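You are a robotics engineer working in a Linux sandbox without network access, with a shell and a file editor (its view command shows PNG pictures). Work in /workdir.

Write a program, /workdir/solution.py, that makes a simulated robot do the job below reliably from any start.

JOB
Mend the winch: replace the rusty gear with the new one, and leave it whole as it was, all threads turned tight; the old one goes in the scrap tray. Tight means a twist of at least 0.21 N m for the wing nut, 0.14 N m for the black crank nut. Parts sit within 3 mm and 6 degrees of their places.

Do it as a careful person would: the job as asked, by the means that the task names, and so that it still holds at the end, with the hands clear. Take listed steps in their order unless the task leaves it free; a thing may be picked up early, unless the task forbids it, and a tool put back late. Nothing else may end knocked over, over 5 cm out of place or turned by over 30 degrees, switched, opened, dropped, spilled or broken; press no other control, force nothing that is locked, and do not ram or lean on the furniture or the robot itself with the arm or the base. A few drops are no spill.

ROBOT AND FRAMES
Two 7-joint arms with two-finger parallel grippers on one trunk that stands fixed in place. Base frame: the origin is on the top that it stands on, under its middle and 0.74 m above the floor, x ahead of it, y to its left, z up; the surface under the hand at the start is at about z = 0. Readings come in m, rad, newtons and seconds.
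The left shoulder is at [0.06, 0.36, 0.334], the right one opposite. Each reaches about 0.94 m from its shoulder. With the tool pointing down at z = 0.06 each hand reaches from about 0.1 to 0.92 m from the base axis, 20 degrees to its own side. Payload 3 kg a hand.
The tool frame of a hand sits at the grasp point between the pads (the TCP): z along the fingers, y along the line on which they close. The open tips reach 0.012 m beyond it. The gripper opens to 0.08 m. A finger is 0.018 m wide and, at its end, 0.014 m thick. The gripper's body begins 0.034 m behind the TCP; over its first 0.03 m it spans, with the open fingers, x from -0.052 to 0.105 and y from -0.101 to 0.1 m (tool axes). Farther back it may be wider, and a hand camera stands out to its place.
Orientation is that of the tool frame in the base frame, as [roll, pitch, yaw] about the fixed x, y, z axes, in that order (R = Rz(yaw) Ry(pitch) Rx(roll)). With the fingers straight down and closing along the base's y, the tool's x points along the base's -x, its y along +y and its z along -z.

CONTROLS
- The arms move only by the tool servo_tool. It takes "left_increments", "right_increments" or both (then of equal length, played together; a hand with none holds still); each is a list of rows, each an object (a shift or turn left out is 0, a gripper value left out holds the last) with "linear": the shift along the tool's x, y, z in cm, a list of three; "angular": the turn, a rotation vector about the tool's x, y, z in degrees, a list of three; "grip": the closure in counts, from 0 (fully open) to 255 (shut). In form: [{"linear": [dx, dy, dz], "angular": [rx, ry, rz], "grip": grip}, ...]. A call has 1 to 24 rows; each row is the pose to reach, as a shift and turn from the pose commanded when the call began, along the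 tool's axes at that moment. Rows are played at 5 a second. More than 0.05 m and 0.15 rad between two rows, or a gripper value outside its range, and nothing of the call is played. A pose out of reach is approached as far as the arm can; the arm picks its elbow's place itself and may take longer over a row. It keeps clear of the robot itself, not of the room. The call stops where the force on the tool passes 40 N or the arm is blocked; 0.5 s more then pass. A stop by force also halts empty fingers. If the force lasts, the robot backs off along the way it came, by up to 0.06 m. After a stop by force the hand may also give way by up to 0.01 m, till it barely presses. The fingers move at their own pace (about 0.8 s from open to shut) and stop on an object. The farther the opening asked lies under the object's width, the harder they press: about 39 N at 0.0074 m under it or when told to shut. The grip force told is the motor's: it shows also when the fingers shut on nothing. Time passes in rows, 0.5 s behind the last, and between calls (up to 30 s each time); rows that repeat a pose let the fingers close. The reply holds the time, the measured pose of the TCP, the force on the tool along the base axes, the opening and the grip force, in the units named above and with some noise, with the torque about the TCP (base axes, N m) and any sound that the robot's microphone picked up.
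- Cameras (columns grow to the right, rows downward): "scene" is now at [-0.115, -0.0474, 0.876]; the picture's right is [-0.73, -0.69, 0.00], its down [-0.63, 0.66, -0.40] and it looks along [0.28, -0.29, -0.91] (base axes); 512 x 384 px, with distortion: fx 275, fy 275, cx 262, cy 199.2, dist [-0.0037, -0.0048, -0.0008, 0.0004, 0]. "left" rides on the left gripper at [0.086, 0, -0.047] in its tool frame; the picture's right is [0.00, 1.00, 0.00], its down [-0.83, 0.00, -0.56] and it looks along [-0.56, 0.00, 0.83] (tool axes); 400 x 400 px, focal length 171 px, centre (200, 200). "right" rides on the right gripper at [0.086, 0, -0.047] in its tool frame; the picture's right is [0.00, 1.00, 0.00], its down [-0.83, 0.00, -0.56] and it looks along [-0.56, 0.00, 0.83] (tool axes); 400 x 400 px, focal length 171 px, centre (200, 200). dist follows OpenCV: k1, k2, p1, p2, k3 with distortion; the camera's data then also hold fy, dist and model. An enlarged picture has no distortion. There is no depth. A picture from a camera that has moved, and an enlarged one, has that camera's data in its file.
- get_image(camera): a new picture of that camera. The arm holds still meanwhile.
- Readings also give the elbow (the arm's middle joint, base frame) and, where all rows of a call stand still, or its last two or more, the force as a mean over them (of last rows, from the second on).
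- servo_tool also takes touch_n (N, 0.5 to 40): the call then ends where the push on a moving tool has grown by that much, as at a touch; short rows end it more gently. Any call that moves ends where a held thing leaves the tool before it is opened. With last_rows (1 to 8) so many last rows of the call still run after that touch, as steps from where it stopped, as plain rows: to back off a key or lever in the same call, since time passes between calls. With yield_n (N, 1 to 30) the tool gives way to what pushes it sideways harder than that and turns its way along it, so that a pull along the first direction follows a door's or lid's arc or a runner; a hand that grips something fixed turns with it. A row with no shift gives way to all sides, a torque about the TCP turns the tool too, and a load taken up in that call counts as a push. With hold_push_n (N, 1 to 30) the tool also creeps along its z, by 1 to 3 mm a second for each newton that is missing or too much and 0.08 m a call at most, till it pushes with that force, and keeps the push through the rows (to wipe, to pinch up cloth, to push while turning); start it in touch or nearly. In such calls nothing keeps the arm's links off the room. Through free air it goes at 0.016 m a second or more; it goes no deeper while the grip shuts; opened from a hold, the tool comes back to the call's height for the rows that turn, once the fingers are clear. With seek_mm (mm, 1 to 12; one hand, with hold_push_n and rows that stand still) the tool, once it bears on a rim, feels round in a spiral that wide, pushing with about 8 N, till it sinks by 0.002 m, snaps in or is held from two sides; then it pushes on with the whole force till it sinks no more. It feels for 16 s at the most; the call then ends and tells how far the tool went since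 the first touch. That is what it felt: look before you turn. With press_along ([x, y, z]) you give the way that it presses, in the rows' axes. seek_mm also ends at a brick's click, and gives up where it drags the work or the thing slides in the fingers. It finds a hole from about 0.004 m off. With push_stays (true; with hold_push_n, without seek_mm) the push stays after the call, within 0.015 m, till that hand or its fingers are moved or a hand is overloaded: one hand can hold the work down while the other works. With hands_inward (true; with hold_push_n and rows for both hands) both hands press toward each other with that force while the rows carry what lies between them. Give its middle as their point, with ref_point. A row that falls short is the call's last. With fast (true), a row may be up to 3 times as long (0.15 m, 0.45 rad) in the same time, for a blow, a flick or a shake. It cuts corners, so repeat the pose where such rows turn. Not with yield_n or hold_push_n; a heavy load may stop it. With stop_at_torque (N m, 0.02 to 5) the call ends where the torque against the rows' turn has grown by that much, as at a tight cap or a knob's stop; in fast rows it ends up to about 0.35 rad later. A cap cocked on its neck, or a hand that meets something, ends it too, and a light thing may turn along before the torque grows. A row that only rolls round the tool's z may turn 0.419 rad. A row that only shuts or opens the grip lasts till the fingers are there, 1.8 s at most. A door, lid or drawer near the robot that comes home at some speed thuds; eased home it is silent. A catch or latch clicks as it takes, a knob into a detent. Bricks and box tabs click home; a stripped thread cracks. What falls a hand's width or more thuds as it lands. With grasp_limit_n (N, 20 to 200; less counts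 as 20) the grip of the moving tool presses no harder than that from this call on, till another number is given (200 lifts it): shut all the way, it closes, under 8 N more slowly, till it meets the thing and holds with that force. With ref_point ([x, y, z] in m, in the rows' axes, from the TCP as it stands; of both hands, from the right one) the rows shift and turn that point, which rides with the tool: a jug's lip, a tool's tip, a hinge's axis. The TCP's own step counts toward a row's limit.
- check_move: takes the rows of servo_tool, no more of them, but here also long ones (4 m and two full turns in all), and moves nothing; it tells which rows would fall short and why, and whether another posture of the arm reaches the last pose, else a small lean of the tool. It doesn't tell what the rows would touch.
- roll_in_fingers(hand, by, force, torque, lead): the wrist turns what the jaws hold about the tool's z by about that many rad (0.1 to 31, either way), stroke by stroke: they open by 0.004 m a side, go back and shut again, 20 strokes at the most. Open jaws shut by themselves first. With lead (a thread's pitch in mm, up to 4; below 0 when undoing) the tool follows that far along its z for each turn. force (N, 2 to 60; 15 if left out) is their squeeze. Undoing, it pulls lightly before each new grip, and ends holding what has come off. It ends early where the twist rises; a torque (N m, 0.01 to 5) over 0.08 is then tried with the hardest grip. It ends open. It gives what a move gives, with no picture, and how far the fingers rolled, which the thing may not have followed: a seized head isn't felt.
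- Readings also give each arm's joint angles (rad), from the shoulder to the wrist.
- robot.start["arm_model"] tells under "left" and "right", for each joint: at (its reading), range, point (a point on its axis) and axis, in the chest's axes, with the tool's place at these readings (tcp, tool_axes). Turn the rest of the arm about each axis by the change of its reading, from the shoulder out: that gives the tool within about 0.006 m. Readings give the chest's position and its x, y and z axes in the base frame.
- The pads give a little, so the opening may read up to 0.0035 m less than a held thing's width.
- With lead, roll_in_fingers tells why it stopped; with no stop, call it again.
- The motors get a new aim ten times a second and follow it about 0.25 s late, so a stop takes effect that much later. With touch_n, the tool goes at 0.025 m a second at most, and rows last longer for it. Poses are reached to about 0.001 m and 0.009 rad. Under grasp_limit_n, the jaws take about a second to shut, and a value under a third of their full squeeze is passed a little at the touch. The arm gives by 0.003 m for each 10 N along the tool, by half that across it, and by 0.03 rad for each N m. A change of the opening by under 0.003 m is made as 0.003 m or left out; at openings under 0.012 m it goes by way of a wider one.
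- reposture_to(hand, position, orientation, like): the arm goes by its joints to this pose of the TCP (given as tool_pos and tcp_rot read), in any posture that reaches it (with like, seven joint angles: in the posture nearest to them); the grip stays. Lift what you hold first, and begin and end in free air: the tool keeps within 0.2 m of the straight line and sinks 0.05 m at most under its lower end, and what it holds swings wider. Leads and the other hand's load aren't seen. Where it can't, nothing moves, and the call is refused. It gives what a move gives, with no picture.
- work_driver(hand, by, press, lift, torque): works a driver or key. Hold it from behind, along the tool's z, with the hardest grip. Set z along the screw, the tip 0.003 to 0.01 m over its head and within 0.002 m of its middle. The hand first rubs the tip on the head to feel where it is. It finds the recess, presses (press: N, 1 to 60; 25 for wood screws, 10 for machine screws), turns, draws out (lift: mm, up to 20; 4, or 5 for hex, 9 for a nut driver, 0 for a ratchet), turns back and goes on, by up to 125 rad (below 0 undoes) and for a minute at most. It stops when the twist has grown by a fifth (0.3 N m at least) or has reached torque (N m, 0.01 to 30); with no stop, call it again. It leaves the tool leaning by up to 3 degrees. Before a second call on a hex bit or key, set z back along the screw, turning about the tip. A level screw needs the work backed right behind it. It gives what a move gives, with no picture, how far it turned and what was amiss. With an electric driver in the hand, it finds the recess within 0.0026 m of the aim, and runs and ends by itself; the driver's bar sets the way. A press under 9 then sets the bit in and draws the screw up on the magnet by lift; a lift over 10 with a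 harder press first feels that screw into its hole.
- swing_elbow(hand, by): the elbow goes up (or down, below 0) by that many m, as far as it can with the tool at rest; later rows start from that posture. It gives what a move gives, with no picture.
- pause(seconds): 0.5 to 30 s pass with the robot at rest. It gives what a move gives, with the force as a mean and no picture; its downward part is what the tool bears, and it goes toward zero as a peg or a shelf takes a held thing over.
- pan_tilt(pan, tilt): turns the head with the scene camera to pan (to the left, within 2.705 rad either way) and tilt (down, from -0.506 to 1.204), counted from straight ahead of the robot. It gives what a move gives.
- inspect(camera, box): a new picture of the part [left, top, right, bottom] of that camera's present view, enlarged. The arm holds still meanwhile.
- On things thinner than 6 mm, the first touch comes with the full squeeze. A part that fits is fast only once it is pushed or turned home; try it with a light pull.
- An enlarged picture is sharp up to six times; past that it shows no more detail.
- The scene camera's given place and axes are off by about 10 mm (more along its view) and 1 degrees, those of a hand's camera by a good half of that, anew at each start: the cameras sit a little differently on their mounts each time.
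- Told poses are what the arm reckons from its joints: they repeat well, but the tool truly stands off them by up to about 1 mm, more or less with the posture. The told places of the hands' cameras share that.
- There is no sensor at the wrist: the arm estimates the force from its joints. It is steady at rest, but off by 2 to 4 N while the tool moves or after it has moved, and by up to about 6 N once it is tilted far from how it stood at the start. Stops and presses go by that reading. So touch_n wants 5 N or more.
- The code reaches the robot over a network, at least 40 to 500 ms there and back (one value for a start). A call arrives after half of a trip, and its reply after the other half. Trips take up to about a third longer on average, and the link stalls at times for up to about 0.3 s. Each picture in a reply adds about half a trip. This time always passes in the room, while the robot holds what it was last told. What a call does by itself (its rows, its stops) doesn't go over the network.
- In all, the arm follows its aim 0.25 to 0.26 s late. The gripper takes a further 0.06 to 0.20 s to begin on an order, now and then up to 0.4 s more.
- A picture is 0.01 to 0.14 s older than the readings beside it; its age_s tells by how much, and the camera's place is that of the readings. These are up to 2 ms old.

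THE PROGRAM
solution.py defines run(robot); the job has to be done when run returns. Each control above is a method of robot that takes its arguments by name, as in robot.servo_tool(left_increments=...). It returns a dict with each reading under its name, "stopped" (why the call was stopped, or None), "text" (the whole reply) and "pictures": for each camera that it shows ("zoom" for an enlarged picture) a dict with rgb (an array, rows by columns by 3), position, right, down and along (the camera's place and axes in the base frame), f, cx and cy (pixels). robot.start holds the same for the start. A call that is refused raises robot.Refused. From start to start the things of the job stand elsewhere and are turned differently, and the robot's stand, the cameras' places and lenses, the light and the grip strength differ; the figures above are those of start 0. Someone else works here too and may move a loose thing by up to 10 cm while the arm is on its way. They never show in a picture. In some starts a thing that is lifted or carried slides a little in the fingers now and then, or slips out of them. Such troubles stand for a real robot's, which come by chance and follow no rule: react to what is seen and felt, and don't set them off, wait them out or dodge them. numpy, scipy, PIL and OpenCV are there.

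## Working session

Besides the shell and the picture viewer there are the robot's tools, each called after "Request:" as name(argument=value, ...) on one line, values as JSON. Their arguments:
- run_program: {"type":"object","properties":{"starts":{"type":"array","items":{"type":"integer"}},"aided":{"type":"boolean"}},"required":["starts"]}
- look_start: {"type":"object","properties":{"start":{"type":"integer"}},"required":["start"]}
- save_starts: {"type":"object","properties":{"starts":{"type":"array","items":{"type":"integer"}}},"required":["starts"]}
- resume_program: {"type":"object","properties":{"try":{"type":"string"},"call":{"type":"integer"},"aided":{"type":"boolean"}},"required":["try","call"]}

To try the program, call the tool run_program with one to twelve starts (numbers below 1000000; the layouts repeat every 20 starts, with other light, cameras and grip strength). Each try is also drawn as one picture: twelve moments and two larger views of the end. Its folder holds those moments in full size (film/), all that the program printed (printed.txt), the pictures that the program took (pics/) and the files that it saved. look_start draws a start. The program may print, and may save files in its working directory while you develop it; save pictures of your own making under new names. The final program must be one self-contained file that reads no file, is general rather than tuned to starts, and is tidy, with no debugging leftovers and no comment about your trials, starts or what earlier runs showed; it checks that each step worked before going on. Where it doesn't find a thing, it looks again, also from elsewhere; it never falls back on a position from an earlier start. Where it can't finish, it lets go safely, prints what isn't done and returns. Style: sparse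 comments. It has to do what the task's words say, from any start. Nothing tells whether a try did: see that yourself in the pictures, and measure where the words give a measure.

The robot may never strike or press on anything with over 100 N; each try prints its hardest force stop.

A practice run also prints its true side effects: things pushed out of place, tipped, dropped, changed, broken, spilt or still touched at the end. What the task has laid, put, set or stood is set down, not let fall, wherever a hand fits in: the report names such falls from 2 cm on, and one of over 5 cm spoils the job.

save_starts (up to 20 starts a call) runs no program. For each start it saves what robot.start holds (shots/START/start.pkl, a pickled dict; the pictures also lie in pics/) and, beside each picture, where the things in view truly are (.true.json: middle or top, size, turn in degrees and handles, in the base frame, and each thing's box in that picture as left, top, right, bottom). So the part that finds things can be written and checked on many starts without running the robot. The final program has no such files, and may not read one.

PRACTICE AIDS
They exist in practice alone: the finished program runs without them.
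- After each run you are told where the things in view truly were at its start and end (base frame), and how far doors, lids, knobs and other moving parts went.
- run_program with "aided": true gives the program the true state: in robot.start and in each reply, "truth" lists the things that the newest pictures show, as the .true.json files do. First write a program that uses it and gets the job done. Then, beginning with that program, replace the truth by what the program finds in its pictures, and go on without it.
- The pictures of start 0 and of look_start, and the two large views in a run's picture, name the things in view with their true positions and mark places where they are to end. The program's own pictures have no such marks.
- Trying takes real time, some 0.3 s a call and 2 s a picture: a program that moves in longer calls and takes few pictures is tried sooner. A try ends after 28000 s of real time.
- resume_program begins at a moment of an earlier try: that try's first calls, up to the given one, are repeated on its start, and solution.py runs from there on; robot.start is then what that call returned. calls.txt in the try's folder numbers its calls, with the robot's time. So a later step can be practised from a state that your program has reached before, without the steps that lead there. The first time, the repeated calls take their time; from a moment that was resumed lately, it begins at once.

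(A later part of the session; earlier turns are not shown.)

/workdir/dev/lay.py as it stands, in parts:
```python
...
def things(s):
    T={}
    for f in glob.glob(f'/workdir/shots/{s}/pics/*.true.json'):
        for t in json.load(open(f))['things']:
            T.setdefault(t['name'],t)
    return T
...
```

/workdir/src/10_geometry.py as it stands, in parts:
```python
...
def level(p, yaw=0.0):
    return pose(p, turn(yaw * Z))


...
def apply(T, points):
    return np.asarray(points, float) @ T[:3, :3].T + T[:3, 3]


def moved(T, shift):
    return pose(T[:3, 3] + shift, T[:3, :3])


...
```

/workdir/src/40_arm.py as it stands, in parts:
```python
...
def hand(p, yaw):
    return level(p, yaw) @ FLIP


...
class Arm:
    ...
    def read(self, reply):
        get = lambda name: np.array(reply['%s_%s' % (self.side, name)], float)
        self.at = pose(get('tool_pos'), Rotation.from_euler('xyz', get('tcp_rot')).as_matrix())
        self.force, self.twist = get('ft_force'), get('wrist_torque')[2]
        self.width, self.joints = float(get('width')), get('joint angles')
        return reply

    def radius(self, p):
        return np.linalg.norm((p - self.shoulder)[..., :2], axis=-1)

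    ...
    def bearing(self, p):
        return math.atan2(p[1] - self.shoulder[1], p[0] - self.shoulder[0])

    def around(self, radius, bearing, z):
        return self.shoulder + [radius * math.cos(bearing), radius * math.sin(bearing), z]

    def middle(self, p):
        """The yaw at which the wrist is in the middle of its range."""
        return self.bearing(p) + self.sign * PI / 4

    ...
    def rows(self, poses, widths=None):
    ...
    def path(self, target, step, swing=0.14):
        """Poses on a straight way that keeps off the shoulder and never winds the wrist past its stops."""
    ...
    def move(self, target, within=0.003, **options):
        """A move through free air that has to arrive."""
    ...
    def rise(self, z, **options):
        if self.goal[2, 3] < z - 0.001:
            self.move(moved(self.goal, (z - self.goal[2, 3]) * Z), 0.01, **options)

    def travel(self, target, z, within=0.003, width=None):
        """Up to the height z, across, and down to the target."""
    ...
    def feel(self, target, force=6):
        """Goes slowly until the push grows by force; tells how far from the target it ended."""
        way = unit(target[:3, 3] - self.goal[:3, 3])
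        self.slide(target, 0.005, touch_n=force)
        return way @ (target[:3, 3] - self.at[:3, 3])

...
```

```bash
cd /workdir; cat src/40_arm.py; cat dev/lib.py dev/lay.py dev/geo.py dev/mont.py
```

```text
FLIP = pose(R=np.diag([-1.0, 1.0, -1.0]))
SAFE = 0.30  # the fingers pass over everything on the bench
WRIST = 2.0  # how far the wrist is turned from its middle, rad


class Setback(Exception):
    """A step went wrong in a way that a new look and try may mend."""


class Dropped(Setback):
    """The held part left the fingers."""


class Stuck(Exception):
    """The job can't go on."""


def hand(p, yaw):
    return level(p, yaw) @ FLIP


def hand_yaw(T):
    return heading(T @ FLIP)


class Arm:
    def __init__(self, robot, side):
        self.robot, self.side = robot, side
        self.sign = 1 if side == 'right' else -1
        self.shoulder = np.array(robot.start['arm_model'][side]['point'][0]) * [1, 1, 0]
        self.read(robot.start)
        self.goal = self.at
        picture = robot.start['pictures'][side]
        self.mount = Mount(inverse(self.at) @ camera_pose(picture))
        self.lens = picture['f'], picture['cx']
        self.held = None  # the part in the fingers
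        self.parked = self.sighted = False

    def read(self, reply):
        get = lambda name: np.array(reply['%s_%s' % (self.side, name)], float)
        self.at = pose(get('tool_pos'), Rotation.from_euler('xyz', get('tcp_rot')).as_matrix())
        self.force, self.twist = get('ft_force'), get('wrist_torque')[2]
        self.width, self.joints = float(get('width')), get('joint angles')
        return reply

    def radius(self, p):
        return np.linalg.norm((p - self.shoulder)[..., :2], axis=-1)

    def strain(self, p):
        """How far a place lies outside the ring that the hand reaches with ease."""
        return np.maximum(0.30 - self.radius(p), self.radius(p) - 0.77)

    def bearing(self, p):
        return math.atan2(p[1] - self.shoulder[1], p[0] - self.shoulder[0])

    def around(self, radius, bearing, z):
        return self.shoulder + [radius * math.cos(bearing), radius * math.sin(bearing), z]

    def middle(self, p):
        """The yaw at which the wrist is in the middle of its range."""
        return self.bearing(p) + self.sign * PI / 4

    def wrist(self, T):
        return wrap(hand_yaw(T) - self.middle(T[:3, 3]))

    def rows(self, poses, widths=None):
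        rows, last = [], np.zeros(3)
        for k, T in enumerate(poses):
            step = inverse(self.goal) @ T
            vector = turn_vector(step[:3, :3])
            if norm(last) > 2 and vector @ last < 0:
                vector = vector - 2 * PI * unit(vector)
            last = vector
            rows.append({'linear': (step[:3, 3] * 100).tolist(), 'angular': np.degrees(vector).tolist()})
            if widths and widths.get(k) is not None:
                rows[-1]['grip'] = int(round(np.clip(255 * (1 - widths[k] / 0.08), 0, 255)))
        return {self.side + '_increments': rows}

    def play(self, poses, widths=None, **options):
        """One call of up to 24 poses; widths maps a row to the opening asked there. Tells why it stopped."""
        start, self.parked = self.goal, False
        stopped = self.read(self.robot.servo_tool(**self.rows(poses, widths), **options))['stopped']
        self.goal = self.at if stopped else poses[-1]
        if stopped and "row's line" in stopped:
            way = unit(poses[-1][:3, 3] - start[:3, 3])
            self.goal = moved(poses[-1], way * (way @ (self.at[:3, 3] - poses[-1][:3, 3])))
        if self.held and self.width < self.held.least_width:
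            part, self.held = self.held, None
            part.pose, part.lost = self.at @ part.in_hand, True
            raise Dropped('the %s slipped out of the fingers' % part.name)
        return stopped

    def path(self, target, step, swing=0.14):
        """Poses on a straight way that keeps off the shoulder and never winds the wrist past its stops."""
        ends = self.goal, target
        a, b = (T[:3, 3] for T in ends)
        wrists = [self.wrist(T) for T in ends]
        leans = [turn_vector(hand(0 * Z, hand_yaw(T))[:3, :3].T @ T[:3, :3]) for T in ends]
        nearest = min(self.radius(a), self.radius(b), 0.32)

        def between(t):
            p = a + t * (b - a)
            p = self.around(max(self.radius(p), nearest), self.bearing(p), p[2])
            return hand(p, self.middle(p) + wrists[0] + t * (wrists[1] - wrists[0])) @ pose(R=turn(leans[0] + t * (leans[1] - leans[0])))

        ticks = np.linspace(0, 1, 21)
        moves = [inverse(between(s)) @ between(t) for s, t in zip(ticks, ticks[1:])]
        cost = np.cumsum([0] + [max(norm(m[:3, 3]) / step, norm(turn_vector(m[:3, :3])) / swing, 1e-6) for m in moves])
        count = math.ceil(cost[-1])
        return [between(t) for t in np.interp(np.arange(1, count + 1) / count * cost[-1], cost, ticks)]

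    def slide(self, target, step=0.035, swing=0.14, width=None, **options):
        poses = self.path(target, step, swing)
        for k in range(0, len(poses), 24):
            stopped = self.play(poses[k:k + 24], {0: width}, **options)
            if stopped:
                return stopped
        return None

    def miss(self, target):
        off = inverse(target) @ self.at
        return max(norm(off[:3, 3]), 0.08 * norm(turn_vector(off[:3, :3])))

    def move(self, target, within=0.003, **options):
        """A move through free air that has to arrive."""
        if self.slide(target, **options):
            raise Setback('the %s arm met something on its way' % self.side)
        for _ in range(3):
            if self.miss(target) > within:
                self.goal = self.at
                self.slide(target)
        if self.miss(target) > max(within, 0.002):
            self.goal = self.at
            raise Setback('the %s arm fell short' % self.side)

    def rise(self, z, **options):
        if self.goal[2, 3] < z - 0.001:
            self.move(moved(self.goal, (z - self.goal[2, 3]) * Z), 0.01, **options)

    def travel(self, target, z, within=0.003, width=None):
        """Up to the height z, across, and down to the target."""
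        self.rise(z)
        over = moved(target, max(0, min(z, self.goal[2, 3]) - target[2, 3]) * Z)
        if self.radius(over[:3, 3]) > 0 and norm((over - self.goal)[:2, 3]) < 0.002 and norm(turn_vector(over[:3, :3].T @ self.goal[:3, :3])) < 0.05:
            over = target
        if over is not target:
            self.move(over, 0.01, width=width)
        self.move(target, within, width=width)

    def feel(self, target, force=6):
        """Goes slowly until the push grows by force; tells how far from the target it ended."""
        way = unit(target[:3, 3] - self.goal[:3, 3])
        self.slide(target, 0.005, touch_n=force)
        return way @ (target[:3, 3] - self.at[:3, 3])

    def jaws(self, width):
        self.play([self.goal], {0: width})

    def let_go(self, width):
        part, self.held = self.held, None
        if part:
            part.pose = self.at @ part.in_hand
        self.jaws(width)

    def rest(self):
        self.read(self.robot.pause(seconds=0.5))

    def look(self, points=None, margin=0.01):
        """A picture from the hand, enlarged round the points."""
        if points is None:
            return View(self.robot.get_image(camera=self.side)['pictures'][self.side], self.mount, self.width)
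        f, half = self.lens
        c = apply(inverse(self.at @ self.mount.true()), points)
        depth = np.maximum(c[:, 2:], 0.03)
        uv, pad = f * c[:, :2] / depth + half, f * margin / depth
        low, high = (uv - pad).min(0).clip(0, 2 * half), (uv + pad).max(0).clip(0, 2 * half)
        size = int(np.clip((high - low).max(), half / 3, 2 * half))
        corner = ((low + high - size) / 2).clip(0, 2 * half - size).astype(int)
        reply = self.robot.inspect(camera=self.side, box=corner.tolist() + (corner + size).tolist())
        return View(reply['pictures']['zoom'], self.mount, self.width)
import glob,json,sys,os
for _f in sorted(glob.glob('/workdir/src/[1-4]*.py')):
    exec(compile(open(_f).read(),_f,'exec'),globals())
np.set_printoptions(precision=4,suppress=True,linewidth=200)
def loadpic(f):
    f=f.replace('.png','').replace('.json','')
    if not f.startswith('/'): f='/workdir/'+f
    p=json.load(open(f+'.json')); p={k:(np.array(v) if isinstance(v,list) else v) for k,v in p.items()}
    p['rgb']=cv2.imread(f+'.png')[:,:,::-1].copy(); p['name']=f
    return p
def sheet(ims,cols,out):
    h=max(i.shape[0] for i in ims); w=max(i.shape[1] for i in ims)
    M=np.zeros((h*((len(ims)+cols-1)//cols),w*cols,3),np.uint8)
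    for k,i in enumerate(ims): M[(k//cols)*h:(k//cols)*h+i.shape[0],(k%cols)*w:(k%cols)*w+i.shape[1]]=i
    cv2.imwrite(out,M[:,:,::-1])
import json,glob,numpy as np,math,pickle
def things(s):
    T={}
    for f in glob.glob(f'/workdir/shots/{s}/pics/*.true.json'):
        for t in json.load(open(f))['things']:
            T.setdefault(t['name'],t)
    return T
if __name__=='__main__':
  for s in range(20):
    T=things(s)
    w=np.array(T['winch frame']['centre'][:2]); y=math.radians(T['winch frame']['yaw']); ex=np.array([math.cos(y),math.sin(y)])
    g=np.array(T['new gear']['centre'][:2]); t=np.array(T['winch scrap']['top'][:2]); L=T['leaflet']
    o=f'{s:2d} w {w} {T["winch frame"]["yaw"]:5.0f} g {g} t {t} leaf {L["centre"][:2]} {L["yaw"]:.0f}'
    for n,sh in (('R',[.06,-.36]),('L',[.06,.36])):
        d=[np.linalg.norm(p-sh) for p in (w-.076*ex,w+.076*ex,g,t)]
        o+=f' | {n} '+' '.join('%.2f%s'%(v,'*' if v<.3 or v>.78 else ' ') for v in d)
    print(o)
from lib import *
TOLD=pose([0.086,0,-0.047],Rotation.from_matrix(np.array([[0,1,0],[-0.8277,0,-0.5612],[-0.5612,0,0.8277]]).T).as_matrix())
def draw(v,items,sc=2,col=(0,255,0)):
    im=cv2.resize(v.rgb,None,fx=sc,fy=sc,interpolation=cv2.INTER_CUBIC)
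    im=(255*(im/255.)**0.75).astype(np.uint8)
    for k,(s,T) in enumerate(items):
        _,uv,n=v.visible(s,T,[o for j,o in enumerate(items) if j!=k])
        for u in uv: cv2.circle(im,(int((u[0]*sc-.5)*16),int((u[1]*sc-.5)*16)),12,col,-1,cv2.LINE_AA,4)
    return im
def winch(parts):
    s=frame_shape()
    if 'g' in parts: s.add(gear_shape(),pose([SPINDLE,0,0.012]))
    if 'p' in parts: s.add(plate_shape(),pose([0,0,0.054]))
    if 'w' in parts:
        for x in (-1,1): s.add(wing_shape(),pose([x*STUD,0,0.058]))
    if 'c' in parts: s.add(crank_shape(),pose([SPINDLE,0,0.084],turn([-0.04,0,0])))
    if 'k' in parts: s.add(knob_shape(),pose([SPINDLE,0,0.1]))
    return s
from scipy.optimize import least_squares
def nudge(T,x): return pose(T[:3,3]+x[:3],turn(x[3:])@T[:3,:3])
def measure(obs,poses,mount,g,free,free_poses,fix_mount=False,reaches=(4,3,2,1.5,1.5),verbose=True,sig=0.002):
    """obs: list of (view, builder(g)->shape, key or 'tool'); poses: dict key->T"""
    keys=list(free_poses); g0=dict(g)
    for reach in reaches:
        data=[]
        for v,build,key in obs:
            s=build(g); T=v.tool if key=='tool' else poses[key]
            pts,uv,n=v.visible(s,T)
            off,c=v.edges(uv,n,reach*max(1,v.f/500))
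            ok=c>0.06
            pts,uv,n,off,c=pts[ok],uv[ok],n[ok],off[ok],c[ok]
            eye=apply(inverse(T),v.camera()[:3,3])
            def allpts(s):
                hid=s.hides; s.hides=lambda p,e: np.zeros(len(p),bool)
                a=s.seen_from(eye)[0]; s.hides=hid; return a
            from scipy.spatial import cKDTree
            D=[]
            for k in free:
                h=dict(g); h[k]+=2e-6
                q=allpts(build(h)); d,i=cKDTree(q).query(pts)
                D.append(np.where(d[:,None]<1e-5,(q[i]-pts)/2e-6,0))
            data.append((v,key,pts,uv+off[:,None]*n,n,np.array(D).reshape(len(free),len(pts),3),np.clip(c/0.2,0,1)))
        e0=mount.error.copy()
        def res(x):
            mount.error=e0+(0 if fix_mount else x[:6])
            out=[]
            for v,key,pts,e,n,D,w in data:
                T=v.tool if key=='tool' else nudge(poses[key],x[6+6*keys.index(key):][:6]) if key in keys else poses[key]
                p=pts+np.tensordot(x[6+6*len(keys):],D,1)
                out.append(((v.project(apply(T,p))-e)*n).sum(1)*w/max(1,v.f/500))
            out.append((np.array([g[k]-g0[k] for k in free])+x[6+6*len(keys):])/sig*0.3)
            out.append(x[:6+6*len(keys)]*10)
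            for i,k in enumerate(keys):
                T=nudge(poses[k],x[6+6*i:][:6])
                if free_poses[k]=='level': out+=[np.repeat(np.r_[T[:2,2]*300,T[2,3]*1500],60)]
            return np.concatenate(out)
        r=least_squares(res,np.zeros(6+6*len(keys)+len(free)),loss='cauchy',f_scale=reach/3,x_scale=1e-3,max_nfev=15)
        res(r.x)
        for i,k in enumerate(keys): poses[k]=nudge(poses[k],r.x[6+6*i:][:6])
        for k,d in zip(free,r.x[6+6*len(keys):]): g[k]+=d
        if verbose: print('reach',reach,'median',np.median(abs(r.fun)).round(3),'mount',mount.error*1000)
    print({k:round(float(g[k])*1000,2) for k in free})
    for k in keys: print(k,poses[k][:3,3]*1000,np.degrees(heading(poses[k])).round(2),'tilt',np.degrees(poses[k][:2,2]))
def rectify(v,T,a,b,px=0.00006,grid=0.002):
    """plane z=0 of T; a,b ranges along its x,y"""
    xs=np.arange(a[0],a[1],px); ys=np.arange(b[0],b[1],px)
    P=np.stack(np.broadcast_arrays(xs[None],ys[:,None],0*xs[None]),-1)
    im=sample(v.rgb,v.project(apply(T,P))); im=(255*(im/255.)**0.6).astype(np.uint8); o=im.copy()
    for k in range(-100,100):
        x=int((k*grid-a[0])/px); y=int((k*grid-b[0])/px)
        cv2.line(o,(x,0),(x,len(ys)),(0,255,0) if k else (255,0,0),1); cv2.line(o,(0,y),(len(xs),y),(0,255,0) if k else (255,0,0),1)
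    im=cv2.addWeighted(im,0.75,o,0.25,0)
    for k in range(-100,100,2):
        x=int((k*grid-a[0])/px); y=int((k*grid-b[0])/px)
        cv2.putText(im,'%g'%round(k*grid*1000),(x,12),0,0.4,(255,255,0)); cv2.putText(im,'%g'%round(k*grid*1000),(0,y),0,0.4,(255,255,0))
    return im
import sys
from PIL import Image, ImageDraw
# mont.py out cols scale files...
out, cols, sc = sys.argv[1], int(sys.argv[2]), float(sys.argv[3])
ims=[Image.open(f).convert('RGB') for f in sys.argv[4:]]
w=int(max(i.width for i in ims)*sc); h=int(max(i.height for i in ims)*sc)
rows=(len(ims)+cols-1)//cols
M=Image.new('RGB',(w*cols,h*rows))
for k,i in enumerate(ims):
    i=i.resize((int(i.width*sc),int(i.height*sc)),Image.LANCZOS)
    ImageDraw.Draw(i).text((2,2),'/'.join(sys.argv[4+k].split('/')[-3:]),fill=(255,255,0))
    M.paste(i,((k%cols)*w,(k//cols)*h))
M.save(out)
```

View /workdir/start0/pics/000_scene.png

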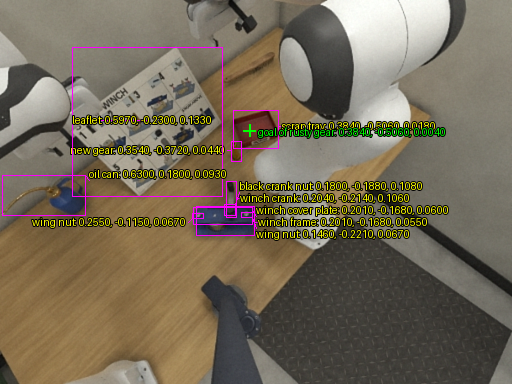

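```bash
cd /workdir; cat dev/base.py; cat solution.py | sed -n '/^def run/,$p' | head -120; python3 dev/lay.py
```

```text
import math
import numpy as np
import cv2
from scipy.spatial.transform import Rotation as Rot
np.set_printoptions(precision=3, suppress=True, linewidth=200)
Z = np.array([0, 0, 1.0])
PI = math.pi


def wrap(a, period=2 * PI):
    return (a + period / 2) % period - period / 2


def down(yaw):
    c, s = math.cos(yaw), math.sin(yaw)
    return np.array([[-c, -s, 0], [-s, c, 0], [0, 0, -1.0]])


def cnt(w):
    return int(round(np.clip(255 * (1 - w / 0.08), 0, 255)))


class Arm:
    def __init__(self, robot, side):
        self.robot, self.side = robot, side
        self.sign = 1 if side == 'right' else -1
        self.sh = np.array([0.06, -0.36 * self.sign])
        self.take(robot.start if side + '_tool_pos' in robot.start else robot.pause(seconds=0.5))
        self.sync()

    def az(self, p):
        return math.atan2(p[1] - self.sh[1], p[0] - self.sh[0])

    def mid(self, p):
        return self.az(p) + self.sign * PI / 4

    def take(self, r):
        s = self.side
        self.last = r
        if s + '_tool_pos' in r:
            self.mp = np.array(r[s + '_tool_pos'], float)
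            self.mR = Rot.from_euler('xyz', r[s + '_tcp_rot']).as_matrix()
            self.f = np.array(r[s + '_ft_force'], float)
            self.t = np.array(r[s + '_wrist_torque'], float)
            self.w = r[s + '_width']
            self.q = np.array(r[s + '_joint angles'])
            g = self.az(self.mp) - self.sign * self.q[6]
            self.myaw = g + wrap(math.atan2(-self.mR[1, 0], -self.mR[0, 0]) - g)
        return r

    def sync(self):
        self.p, self.yaw, self.R = self.mp.copy(), self.myaw, self.mR.copy()

    def play(self, poses, **kw):
        """poses: (p, yaw, grip)"""
        rows = []
        for p, yaw, g in poses:
            Rn = down(yaw)
            rv = Rot.from_matrix((self.R @ Rot.from_rotvec([0, 0, self.yaw - yaw]).as_matrix()).T @ Rn).as_rotvec()
            if abs(self.yaw - yaw) < 3:
                rv = Rot.from_matrix(self.R.T @ Rn).as_rotvec()
            else:
                rv = np.array([0, 0, self.yaw - yaw])
            row = dict(linear=[float(v) for v in self.R.T @ (p - self.p) * 100], angular=[float(v) for v in np.degrees(rv)])
            if g is not None:
                row['grip'] = g
            rows.append(row)
        r = self.take(self.robot.servo_tool(**{self.side + '_increments': rows}, **kw))
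        if r['stopped']:
            self.sync()
        else:
            self.p, self.yaw = np.array(poses[-1][0]), poses[-1][1]
            self.R = down(self.yaw)
        return r

    def go(self, p=None, yaw=None, grip=None, step=0.04, turn=0.14, hold=0, **kw):
        p = self.p if p is None else np.array(p, float)
        yaw = self.yaw if yaw is None else yaw
        n = max(1, math.ceil(np.linalg.norm(p - self.p) / step), math.ceil(abs(yaw - self.yaw) / turn))
        poses = [(self.p + (p - self.p) * k / n, self.yaw + (yaw - self.yaw) * k / n, grip) for k in range(1, n + 1)]
        poses += [poses[-1]] * hold
        for i in range(0, len(poses), 20):
            r = self.play(poses[i:i + 20], **kw)
            if r['stopped']:
                return r
        return r

    def settle(self, p=None, yaw=None):
        p = self.p.copy() if p is None else p
        yaw = self.yaw if yaw is None else yaw
        self.sync()
        return self.go(p, yaw)

    def jaw(self, g, **kw):
        r = self.take(self.robot.servo_tool(**{self.side + '_increments': [dict(grip=g)]}, **kw))
        if r['stopped']:
            self.sync()
        return r

    def rest(self, s=0.5):
        return self.take(self.robot.pause(seconds=s))

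    def zoom(self, P, mag):
        Rc = self.mR @ np.array([[0, 1, 0], [-0.8277, 0, -0.5612], [-0.5612, 0, 0.8277]]).T
        c = Rc.T @ (np.array(P) - self.mp - self.mR @ np.array([0.086, 0, -0.047]))
        u, v = 200 + 170.7 * c[0] / c[2], 200 + 170.7 * c[1] / c[2]
        h = 200 / mag
        u, v = np.clip(u, h, 400 - h), np.clip(v, h, 400 - h)
        return self.robot.inspect(camera=self.side, box=[int(u - h), int(v - h), int(u + h), int(v + h)])

    def say(self, tag, r=None):
        r = r or self.last
        known = ('left', 'right', 'chest', 'head', 'clock', 'stopped')
        extra = [l for l in r['text'].split('\n') if not l.startswith(known)]
        print(tag, 't', r.get('clock'), 'p', np.round(self.mp * 1000, 1), 'e', np.round((self.mp - self.p) * 1000, 1), 'yaw %.1f e %.2f' % (math.degrees(self.myaw), math.degrees(self.myaw - self.yaw)),
              'f', self.f, 'tq', self.t, 'w', self.w, 'q3 %.2f q7 %.2f' % (self.q[2], self.q[6]), (r['stopped'] or '')[:200], extra or '')
        return r


def tr(r, *names):
    print('     ', '; '.join('%s %s %s %s %s' % (t['name'], t.get('centre'), t['yaw'], t.get('tilt'), t.get('foot_top_z')) for t in r.get('truth', []) if any(n in t['name'] for n in names)))


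def twist(A, opening):
    A.rest(0.5); a = A.t[2]; ya = A.myaw
    A.jaw(cnt(opening))
    A.rest(0.5); b = A.t[2]; yb = A.myaw
    return round(float(a - b), 2), round(math.degrees(yb - ya), 2)


def put(A, spot, z, opening, yaw=None, high=0.16):
    A.go(np.r_[A.p[:2], max(A.p[2], high)])
    A.go(np.r_[spot[:2], A.p[2]], yaw)
    A.go(spot + (z + 0.01) * Z)
    A.say('set', A.go(spot + (z - 0.006) * Z, step=0.004, touch_n=6))
    A.say('open', A.jaw(cnt(opening)))
    A.go(spot + (z + 0.05) * Z)


def arc(p, a, b, g=None):
    n = max(1, math.ceil(abs(b - a) / 0.4))
    return [(p, a + (b - a) * k / n, g) for k in range(1, n + 1)]


def thing(A, name, near=None):
    ts = [t for t in A.last['truth'] if t['name'] == name]
    if near is not None:
        ts.sort(key=lambda t: np.linalg.norm(np.array(t['centre'])[:2] - near[:2]))
    return np.array(ts[0]['centre']) * [1, 1, 0], math.radians(ts[0]['yaw'])


def over(A, xy, yaw, grip=None, high=0.16):
    if A.p[2] < high - 0.001:
        A.go(np.r_[A.p[:2], high])
    p = np.r_[xy[:2], high]
    A.go(p, yaw, grip=grip)
    A.settle(p, yaw)


def pick_yaw(A, p, y, period, centre=0.0):
    m = A.mid(p) + centre
    return m + wrap(y - m, period)
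def run(robot):
    A = Arm(robot, 'right')
    w = np.array([0.336, 0.1955, 0]); yaw = math.radians(-95)
    ex = np.array([math.cos(yaw), math.sin(yaw), 0])
    nut = w + 0.029 * ex
    y0 = yaw + PI / 2
    over(A, nut, y0, cnt(0.035))
    A.say('down', A.go(nut + 0.097 * Z, step=0.02))
    A.say('grip', A.jaw(255))
    A.zoom(A.mp - 0.04 * Z, 2)
    for k in range(6):
        A.say('up', A.go(A.p + 0.02 * Z, step=0.007))
        tr(A.last, 'frame', 'rusty')
    A.zoom(A.mp - 0.06 * Z, 2)
    A.zoom(w + 0.03 * Z, 2)
    put(A, np.array([0.291, -0.176, 0]), 0.089, 0.04, None, 0.215)
    tr(A.zoom(A.mp - 0.1 * Z, 1.5), 'rusty')
    g = np.array([0.358, 0.058, 0])
    yg = pick_yaw(A, g, math.radians(88 + 90), PI / 3, -0.5)
    over(A, g, yg, cnt(0.035), 0.14)
    A.zoom(g + 0.05 * Z, 2.5)
    tr(A.last, 'new gear')
    A.say('down', A.go(g + 0.085 * Z, step=0.02))
    A.say('grip', A.jaw(255))
    A.go(g + 0.21 * Z)
    tr(A.zoom(A.mp - 0.06 * Z, 2), 'new gear')
    over(A, nut, y0, None, 0.205)
    tr(A.zoom(A.mp - 0.06 * Z, 2), 'new gear', 'frame')
    A.zoom(nut + 0.11 * Z, 5)
    A.say('insert', A.go(nut + 0.18 * Z, step=0.004, touch_n=6))
    tr(A.last, 'new gear', 'frame')
    A.say('insert', A.go(nut + 0.093 * Z, step=0.005, touch_n=6))
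    tr(A.last, 'new gear', 'frame')
    A.zoom(A.mp - 0.06 * Z, 2)
    A.say('open', A.jaw(cnt(0.035)))
    A.go(nut + 0.16 * Z)
    tr(A.zoom(nut + 0.06 * Z, 3), 'new gear', 'frame')
    # plate
    pc, py = np.array([0.129, 0.1015, 0]), yaw
    g = pc - 0.028 * ex
    over(A, g, yaw + PI, cnt(0.07))
    A.say('down', A.go(g + 0.0155 * Z, step=0.02))
    A.say('grip', A.jaw(255))
    A.go(g + 0.14 * Z)
    g = w - 0.028 * ex
    over(A, g, yaw + PI, None, 0.14)
    tr(A.zoom(A.mp, 1), 'plate', 'frame')
    A.say('plate', A.go(g + 0.095 * Z, step=0.005, touch_n=6))
    tr(A.zoom(A.mp, 1), 'plate', 'frame')
    A.say('plate', A.go(g + 0.064 * Z, step=0.004, touch_n=6))
    tr(A.zoom(A.mp, 1), 'plate', 'frame')
    A.say('open', A.jaw(cnt(0.07)))
    A.go(g + 0.16 * Z)
    tr(A.zoom(w + 0.06 * Z, 1.5), 'plate', 'frame')
    for s, spot in [(-1, [0.199, 0.141, 0]), (1, [0.199, 0.089, 0])]:
        spot = np.array(spot)
        over(A, spot, A.mid(spot), cnt(0.02), 0.13)
        c, y = thing(A, 'wing nut', spot)
        y = pick_yaw(A, c, y, PI)
        over(A, c, y, None, 0.13)
        A.say('down', A.go(c + 0.0235 * Z, step=0.02))
        A.say('grip', A.jaw(255))
        c = w + s * 0.076 * ex
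        hi = pick_yaw(A, c, yaw, PI, 0.45 + 0.0)
        hi = A.mid(c) + PI / 2
        over(A, c, hi, None, 0.135)
        A.go(c + 0.097 * Z)
        A.settle(c + 0.097 * Z, hi)
        tr(A.zoom(A.mp - 0.018 * Z, 4), 'wing', 'frame')
        A.say('touch', A.go(c + 0.082 * Z, step=0.003, touch_n=5))
        tr(A.zoom(A.mp - 0.018 * Z, 4), 'wing', 'frame')
        z = A.mp[2] - 0.001
        for k in range(16):
            p = c + z * Z
            z -= 0.0005
            poses = arc(p, hi, hi - PI)
            poses = [(c + (z + 0.0005 * (1 - (i + 1) / len(poses))) * Z, q[1], None) for i, q in enumerate(poses)]
            r = A.say('stroke %d' % k, A.play(poses, stop_at_torque=0.3))
            tr(A.last, 'wing', 'frame')
            if r['stopped'] or abs(A.myaw - (hi - PI)) > 0.1:
                print('twist', twist(A, 0.013))
                break
            p = c + z * Z
            lo = hi - PI
            A.play([(p, lo, None), (p, lo, cnt(0.013)), (p + 0.0095 * Z, lo, None)] + arc(p + 0.0095 * Z, lo, hi) + [(p, hi, None), (p, hi, None), (p, hi, 255)])
        A.go(A.p + 0.04 * Z)
        tr(A.zoom(c + 0.07 * Z, 4), 'wing', 'frame')
 0 w [ 0.201 -0.168]  -136 g [ 0.354 -0.372] t [ 0.384 -0.506] leaf [0.597, -0.23] -87 | R 0.31  0.16* 0.29* 0.36  | L 0.51  0.59  0.79* 0.92*
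 1 w [ 0.261 -0.226]   -57 g [ 0.308 -0.413] t [ 0.237 -0.622] leaf [0.491, -0.352] -85 | R 0.25* 0.25* 0.25* 0.32  | L 0.55  0.69  0.81* 1.00*
 2 w [ 0.313 -0.315]   -79 g [ 0.402 -0.164] t [ 0.232 -0.55 ] leaf [0.594, -0.271] -92 | R 0.27* 0.27* 0.39  0.26* | L 0.65  0.80* 0.63  0.93*
 3 w [0.294 0.166]   -24 g [0.313 0.014] t [ 0.23  -0.154] leaf [0.599, 0.17] -84 | R 0.58  0.58  0.45  0.27* | L 0.23* 0.38  0.43  0.54 
 4 w [0.263 0.213]  -107 g [0.321 0.057] t [ 0.263 -0.165] leaf [0.473, 0.249] -94 | R 0.68  0.53  0.49  0.28* | L 0.24* 0.28* 0.40  0.56 
 5 w [0.337 0.196]   -95 g [0.358 0.058] t [ 0.291 -0.176] leaf [0.557, 0.156] -86 | R 0.69  0.55  0.51  0.30* | L 0.30* 0.36  0.42  0.58 
 6 w [ 0.212 -0.198]  -115 g [ 0.437 -0.259] t [ 0.329 -0.464] leaf [0.617, -0.241] -89 | R 0.30* 0.15* 0.39  0.29* | L 0.52  0.64  0.72  0.87*
 7 w [0.324 0.105]   -76 g [ 0.181 -0.246] t [ 0.317 -0.123] leaf [0.556, -0.039] -83 | R 0.59  0.48  0.17* 0.35  | L 0.31  0.43  0.62  0.55 
 8 w [ 0.316 -0.208]   -95 g [ 0.185 -0.333] t [ 0.367 -0.605] leaf [0.528, -0.206] -90 | R 0.35  0.26* 0.13* 0.39  | L 0.56  0.69  0.70  1.01*
 9 w [0.29  0.096]   -83 g [0.148 0.059] t [ 0.182 -0.165] leaf [0.52, -0.038] -86 | R 0.58  0.45  0.43  0.23* | L 0.29* 0.42  0.31  0.54 
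10 w [0.34 0.05]   -21 g [ 0.476 -0.262] t [ 0.151 -0.19 ] leaf [0.601, 0.009] -83 | R 0.48  0.52  0.43  0.19* | L 0.35  0.49  0.75  0.56 
11 w [0.236 0.117]   -56 g [ 0.408 -0.019] t [ 0.233 -0.161] leaf [0.592, -0.148] -86 | R 0.56  0.47  0.49  0.26* | L 0.22* 0.38  0.51  0.55 
12 w [0.239 0.015]   -75 g [ 0.397 -0.225] t [ 0.342 -0.468] leaf [0.59, -0.085] -98 | R 0.48  0.36  0.36  0.30  | L 0.31  0.46  0.68  0.87*
13 w [0.213 0.085]   -80 g [0.339 0.052] t [ 0.262 -0.136] leaf [0.501, 0.188] -89 | R 0.54  0.41  0.50  0.30  | L 0.24* 0.39  0.42  0.54 
14 w [0.28  0.259]   -96 g [0.279 0.032] t [ 0.246 -0.18 ] leaf [0.545, 0.156] -99 | R 0.73  0.58  0.45  0.26* | L 0.23* 0.28* 0.39  0.57 
15 w [ 0.249 -0.122]   -87 g [ 0.415 -0.196] t [ 0.291 -0.532] leaf [0.608, -0.185] -90 | R 0.36  0.25* 0.39  0.29* | L 0.45  0.59  0.66  0.92*
16 w [0.305 0.074]  -118 g [ 0.255 -0.175] t [ 0.112 -0.153] leaf [0.589, -0.09] -81 | R 0.57  0.42  0.27* 0.21* | L 0.36  0.41  0.57  0.52 
17 w [0.297 0.178]   -73 g [ 0.429 -0.031] t [ 0.194 -0.086] leaf [0.585, 0.08] -86 | R 0.65  0.53  0.49  0.31  | L 0.24* 0.36  0.54  0.47 Traceback (most recent call last):
  File "/workdir/dev/lay.py", line 12, in <module>
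    g=np.array(T['new gear']['centre'][:2]); t=np.array(T['winch scrap']['top'][:2]); L=T['leaflet']
               ~^^^^^^^^^^^^
KeyError: 'new gear'
```

```bash
cd /workdir; python3 dev/mont.py /tmp/m.png 5 0.75 $(for s in $(seq 0 19); do ls shots/$s/pics/*scene.png; done); python3 - <<'E'
import sys; sys.path.insert(0,'/workdir/dev')
from lay import *
T=things(5)
for k,v in T.items(): print(k,{a:b for a,b in v.items() if a!='name'})
import pickle
d=pickle.load(open('/workdir/shots/5/start.pkl','rb'))
print(d.keys()); print(d['pictures']['scene'].keys()); print(d['arm_model']['right'])
E
```

```text
winch frame {'centre': [0.337, 0.196, 0.055], 'size': [0.19, 0.1, 0.11], 'yaw': -95.0, 'tilt': 0, 'foot_top_z': [0.0, 0.11], 'box': [186, 199, 238, 226]}
new gear {'centre': [0.358, 0.058, 0.044], 'size': [0.03, 0.03, 0.087], 'yaw': 88.0, 'tilt': 0, 'foot_top_z': [0.0, 0.087], 'box': [243, 195, 253, 212]}
winch cover plate {'centre': [0.337, 0.196, 0.06], 'size': [0.184, 0.052, 0.012], 'yaw': -95.0, 'tilt': 0, 'foot_top_z': [0.054, 0.066], 'box': [184, 199, 236, 215]}
winch crank {'centre': [0.37, 0.164, 0.106], 'size': [0.029, 0.102, 0.048], 'yaw': -95.0, 'tilt': 2, 'foot_top_z': [0.08, 0.132], 'box': [211, 177, 222, 208]}
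wing nut {'centre': [0.343, 0.272, 0.067], 'size': [0.033, 0.015, 0.019], 'yaw': -95.0, 'tilt': 0, 'foot_top_z': [0.058, 0.077], 'box': [184, 203, 193, 208]}
black crank nut {'centre': [0.334, 0.167, 0.108], 'size': [0.03, 0.03, 0.016], 'yaw': -95.0, 'tilt': 0, 'foot_top_z': [0.1, 0.116], 'box': [210, 197, 219, 206]}
rusty gear {'centre': [0.335, 0.167, 0.056], 'size': [0.03, 0.03, 0.087], 'yaw': -95.0, 'tilt': 0, 'foot_top_z': [0.012, 0.099], 'box': [214, 206, 224, 216]}
winch scrap {'top': [0.291, -0.176, 0.004], 'size': [0.144, 0.114], 'yaw': -85.0}
leaflet {'centre': [0.557, 0.156, 0.133], 'size': [0.42, 0.193, 0.265], 'yaw': -86.0, 'tilt': 0, 'foot_top_z': [0.0, 0.265], 'box': [152, 104, 276, 191]}
oil can {'centre': [0.63, 0.58, 0.093], 'size': [0.186, 0.078, 0.186], 'yaw': -75.0, 'tilt': 0, 'foot_top_z': [0.0, 0.186], 'handles': [[0.654, 0.492, 0.06]], 'box': [85, 128, 148, 162]}
wire brush {'centre': [0.62, -0.32, 0.02], 'size': [0.266, 0.03, 0.04], 'yaw': -98.0, 'tilt': 0, 'foot_top_z': [0.0, 0.04], 'handles': [[0.631, -0.245, 0.033]], 'box': [304, 142, 364, 156]}
dict_keys(['stopped', 'text', 'clock', 'left_tool_pos', 'left_tcp_rot', 'left_ft_force', 'left_wrist_torque', 'left_width', 'left_grasp_force', 'left_joint angles', 'left_elbow', 'right_tool_pos', 'right_tcp_rot', 'right_ft_force', 'right_wrist_torque', 'right_width', 'right_grasp_force', 'right_joint angles', 'right_elbow', 'chest position', 'chest axes', 'head pan, tilt', 'pictures', 'arm_model'])
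dict_keys(['position', 'right', 'down', 'along', 'f', 'cx', 'cy', 'fy', 'dist', 'model', 'age_s', 'rgb'])
{'at': [0.48834, 0.52674, 0.05201, 1.40743, -0.02793, 1.20829, 0.54419], 'range': [[-2.86234, 2.86234], [-1.72788, 1.72788], [-2.86234, 2.86234], [0.10472, 3.03687], [-2.86234, 2.86234], [-0.57596, 3.12414], [-3.64774, 2.07694]], 'point': [[0.06, -0.36, 0.0], [0.06, -0.36, 0.0], [0.2003, -0.2855, 0.2732], [0.2612, -0.2483, 0.2318], [0.5948, -0.0496, 0.1727], [0.5948, -0.0496, 0.1727], [0.6701, -0.0041, 0.0657]], 'axis': [[0.0, 0.0, 1.0], [-0.4691, 0.8831, 0.0], [0.4439, 0.2358, 0.8645], [-0.5082, 0.8609, 0.0261], [0.8004, 0.4833, -0.3548], [-0.5168, 0.8561, 0.0001], [-0.0001, 0.0, -1.0]], 'slides': [False, False, False, False, False, False, False], 'tcp': [0.6701, -0.0041, -0.0343], 'tool_axes': [[-1.0, 0.001, 0.0001], [0.001, 1.0, 0.0], [-0.0001, 0.0, -1.0]]}
```

View /tmp/m.png

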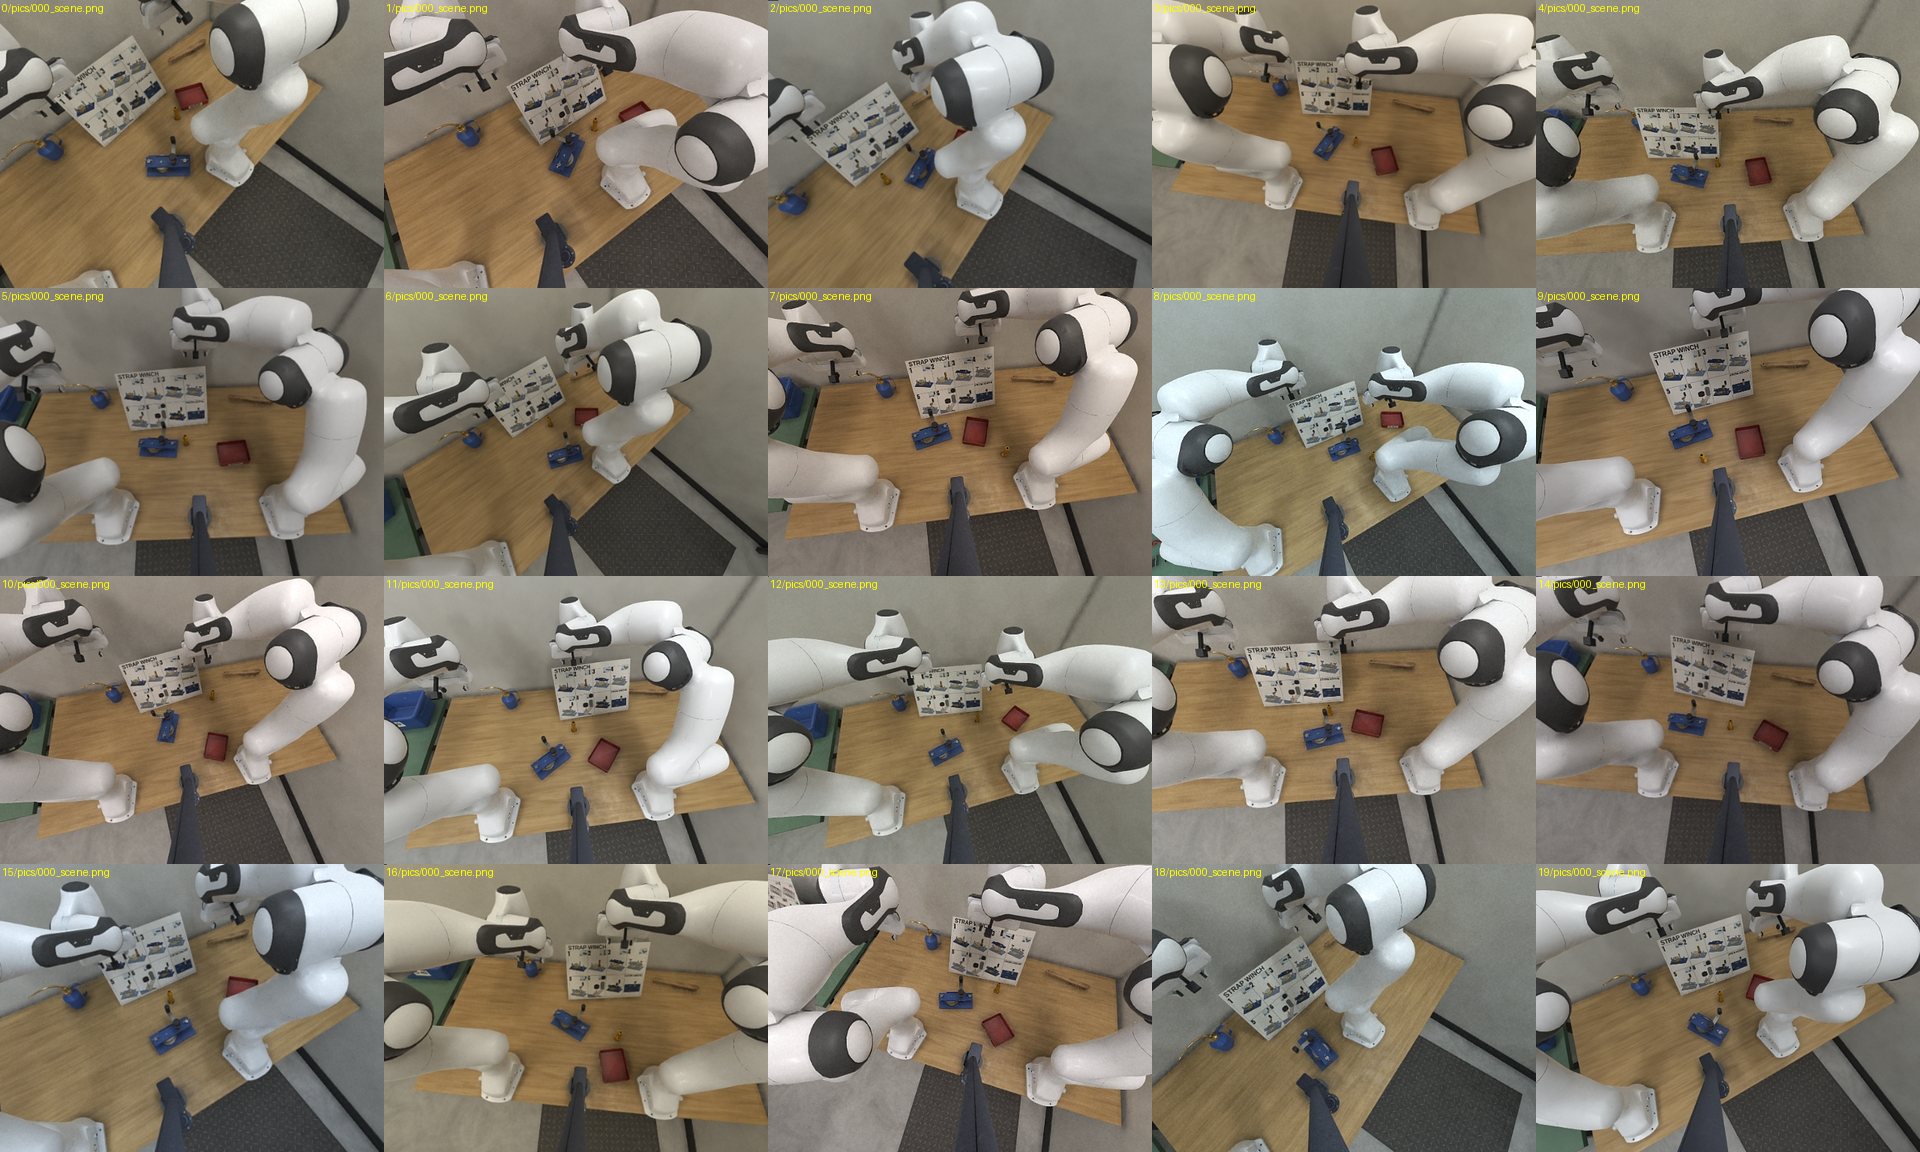

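```bash
cd /workdir; cat > dev/build.sh <<'E'
#!/bin/bash
# build.sh [extra files...]: src layers plus extras -> solution.py
cd /workdir; cat src/*.py "$@" > solution.py; python3 -m py_compile solution.py && wc -l solution.py
E
chmod +x dev/build.sh
python3 - <<'E'
import re
s=open('/workdir/src/40_arm.py').read()
old=s[s.index("        self.rise(z)\n        over = moved"):s.index("    def feel(")]
new='''        self.rise(z)
        self.move(moved(target, max(0, z - target[2, 3]) * Z), 0.01, width=width)
        self.move(target, within)

'''
s=s.replace(old,new)
open('/workdir/src/40_arm.py','w').write(s)
E
cat > dev/x_reach.py <<'E'


def run(robot):
    np.set_printoptions(precision=3, suppress=True, linewidth=200)
    t = [t for t in robot.start['truth'] if t['name'] == 'winch frame'][0]
    W = level(np.array(t['centre']) * [1, 1, 0], math.radians(t['yaw']))
    arms = [Arm(robot, s) for s in ('right', 'left')]
    print('winch', W[:3, 3], t['yaw'])
    for a in arms:
        p = a.around(0.36, -a.sign * (0.8 if W[1, 3] * a.sign < 0.05 else 0.2), 0.35)
        a.travel(hand(p, a.bearing(p)), 0.33)
        print(a.side, a.at[:3, 3], a.joints)
    for a in arms:
        for x, z in ((-STUD, 0.0815), (STUD, 0.0815), (SPINDLE, 0.097)):
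            p = apply(W, [x, 0, z])
            if a.radius(p) > 0.82 or a.radius(p) < 0.2:
                continue
            poses = [hand(p + 0.2 * Z, a.middle(p))] + [hand(p, a.middle(p) + w) for w in np.r_[0, -0.7, -1.4, np.linspace(-2.1, 2.1, 13)]]
            r = robot.check_move(**a.rows(poses))
            print(a.side, x, 'r %.2f' % a.radius(p), r['text'][:700].replace('\n', ' | '))
E
dev/build.sh dev/x_reach.py
```

```text
702 solution.py
```

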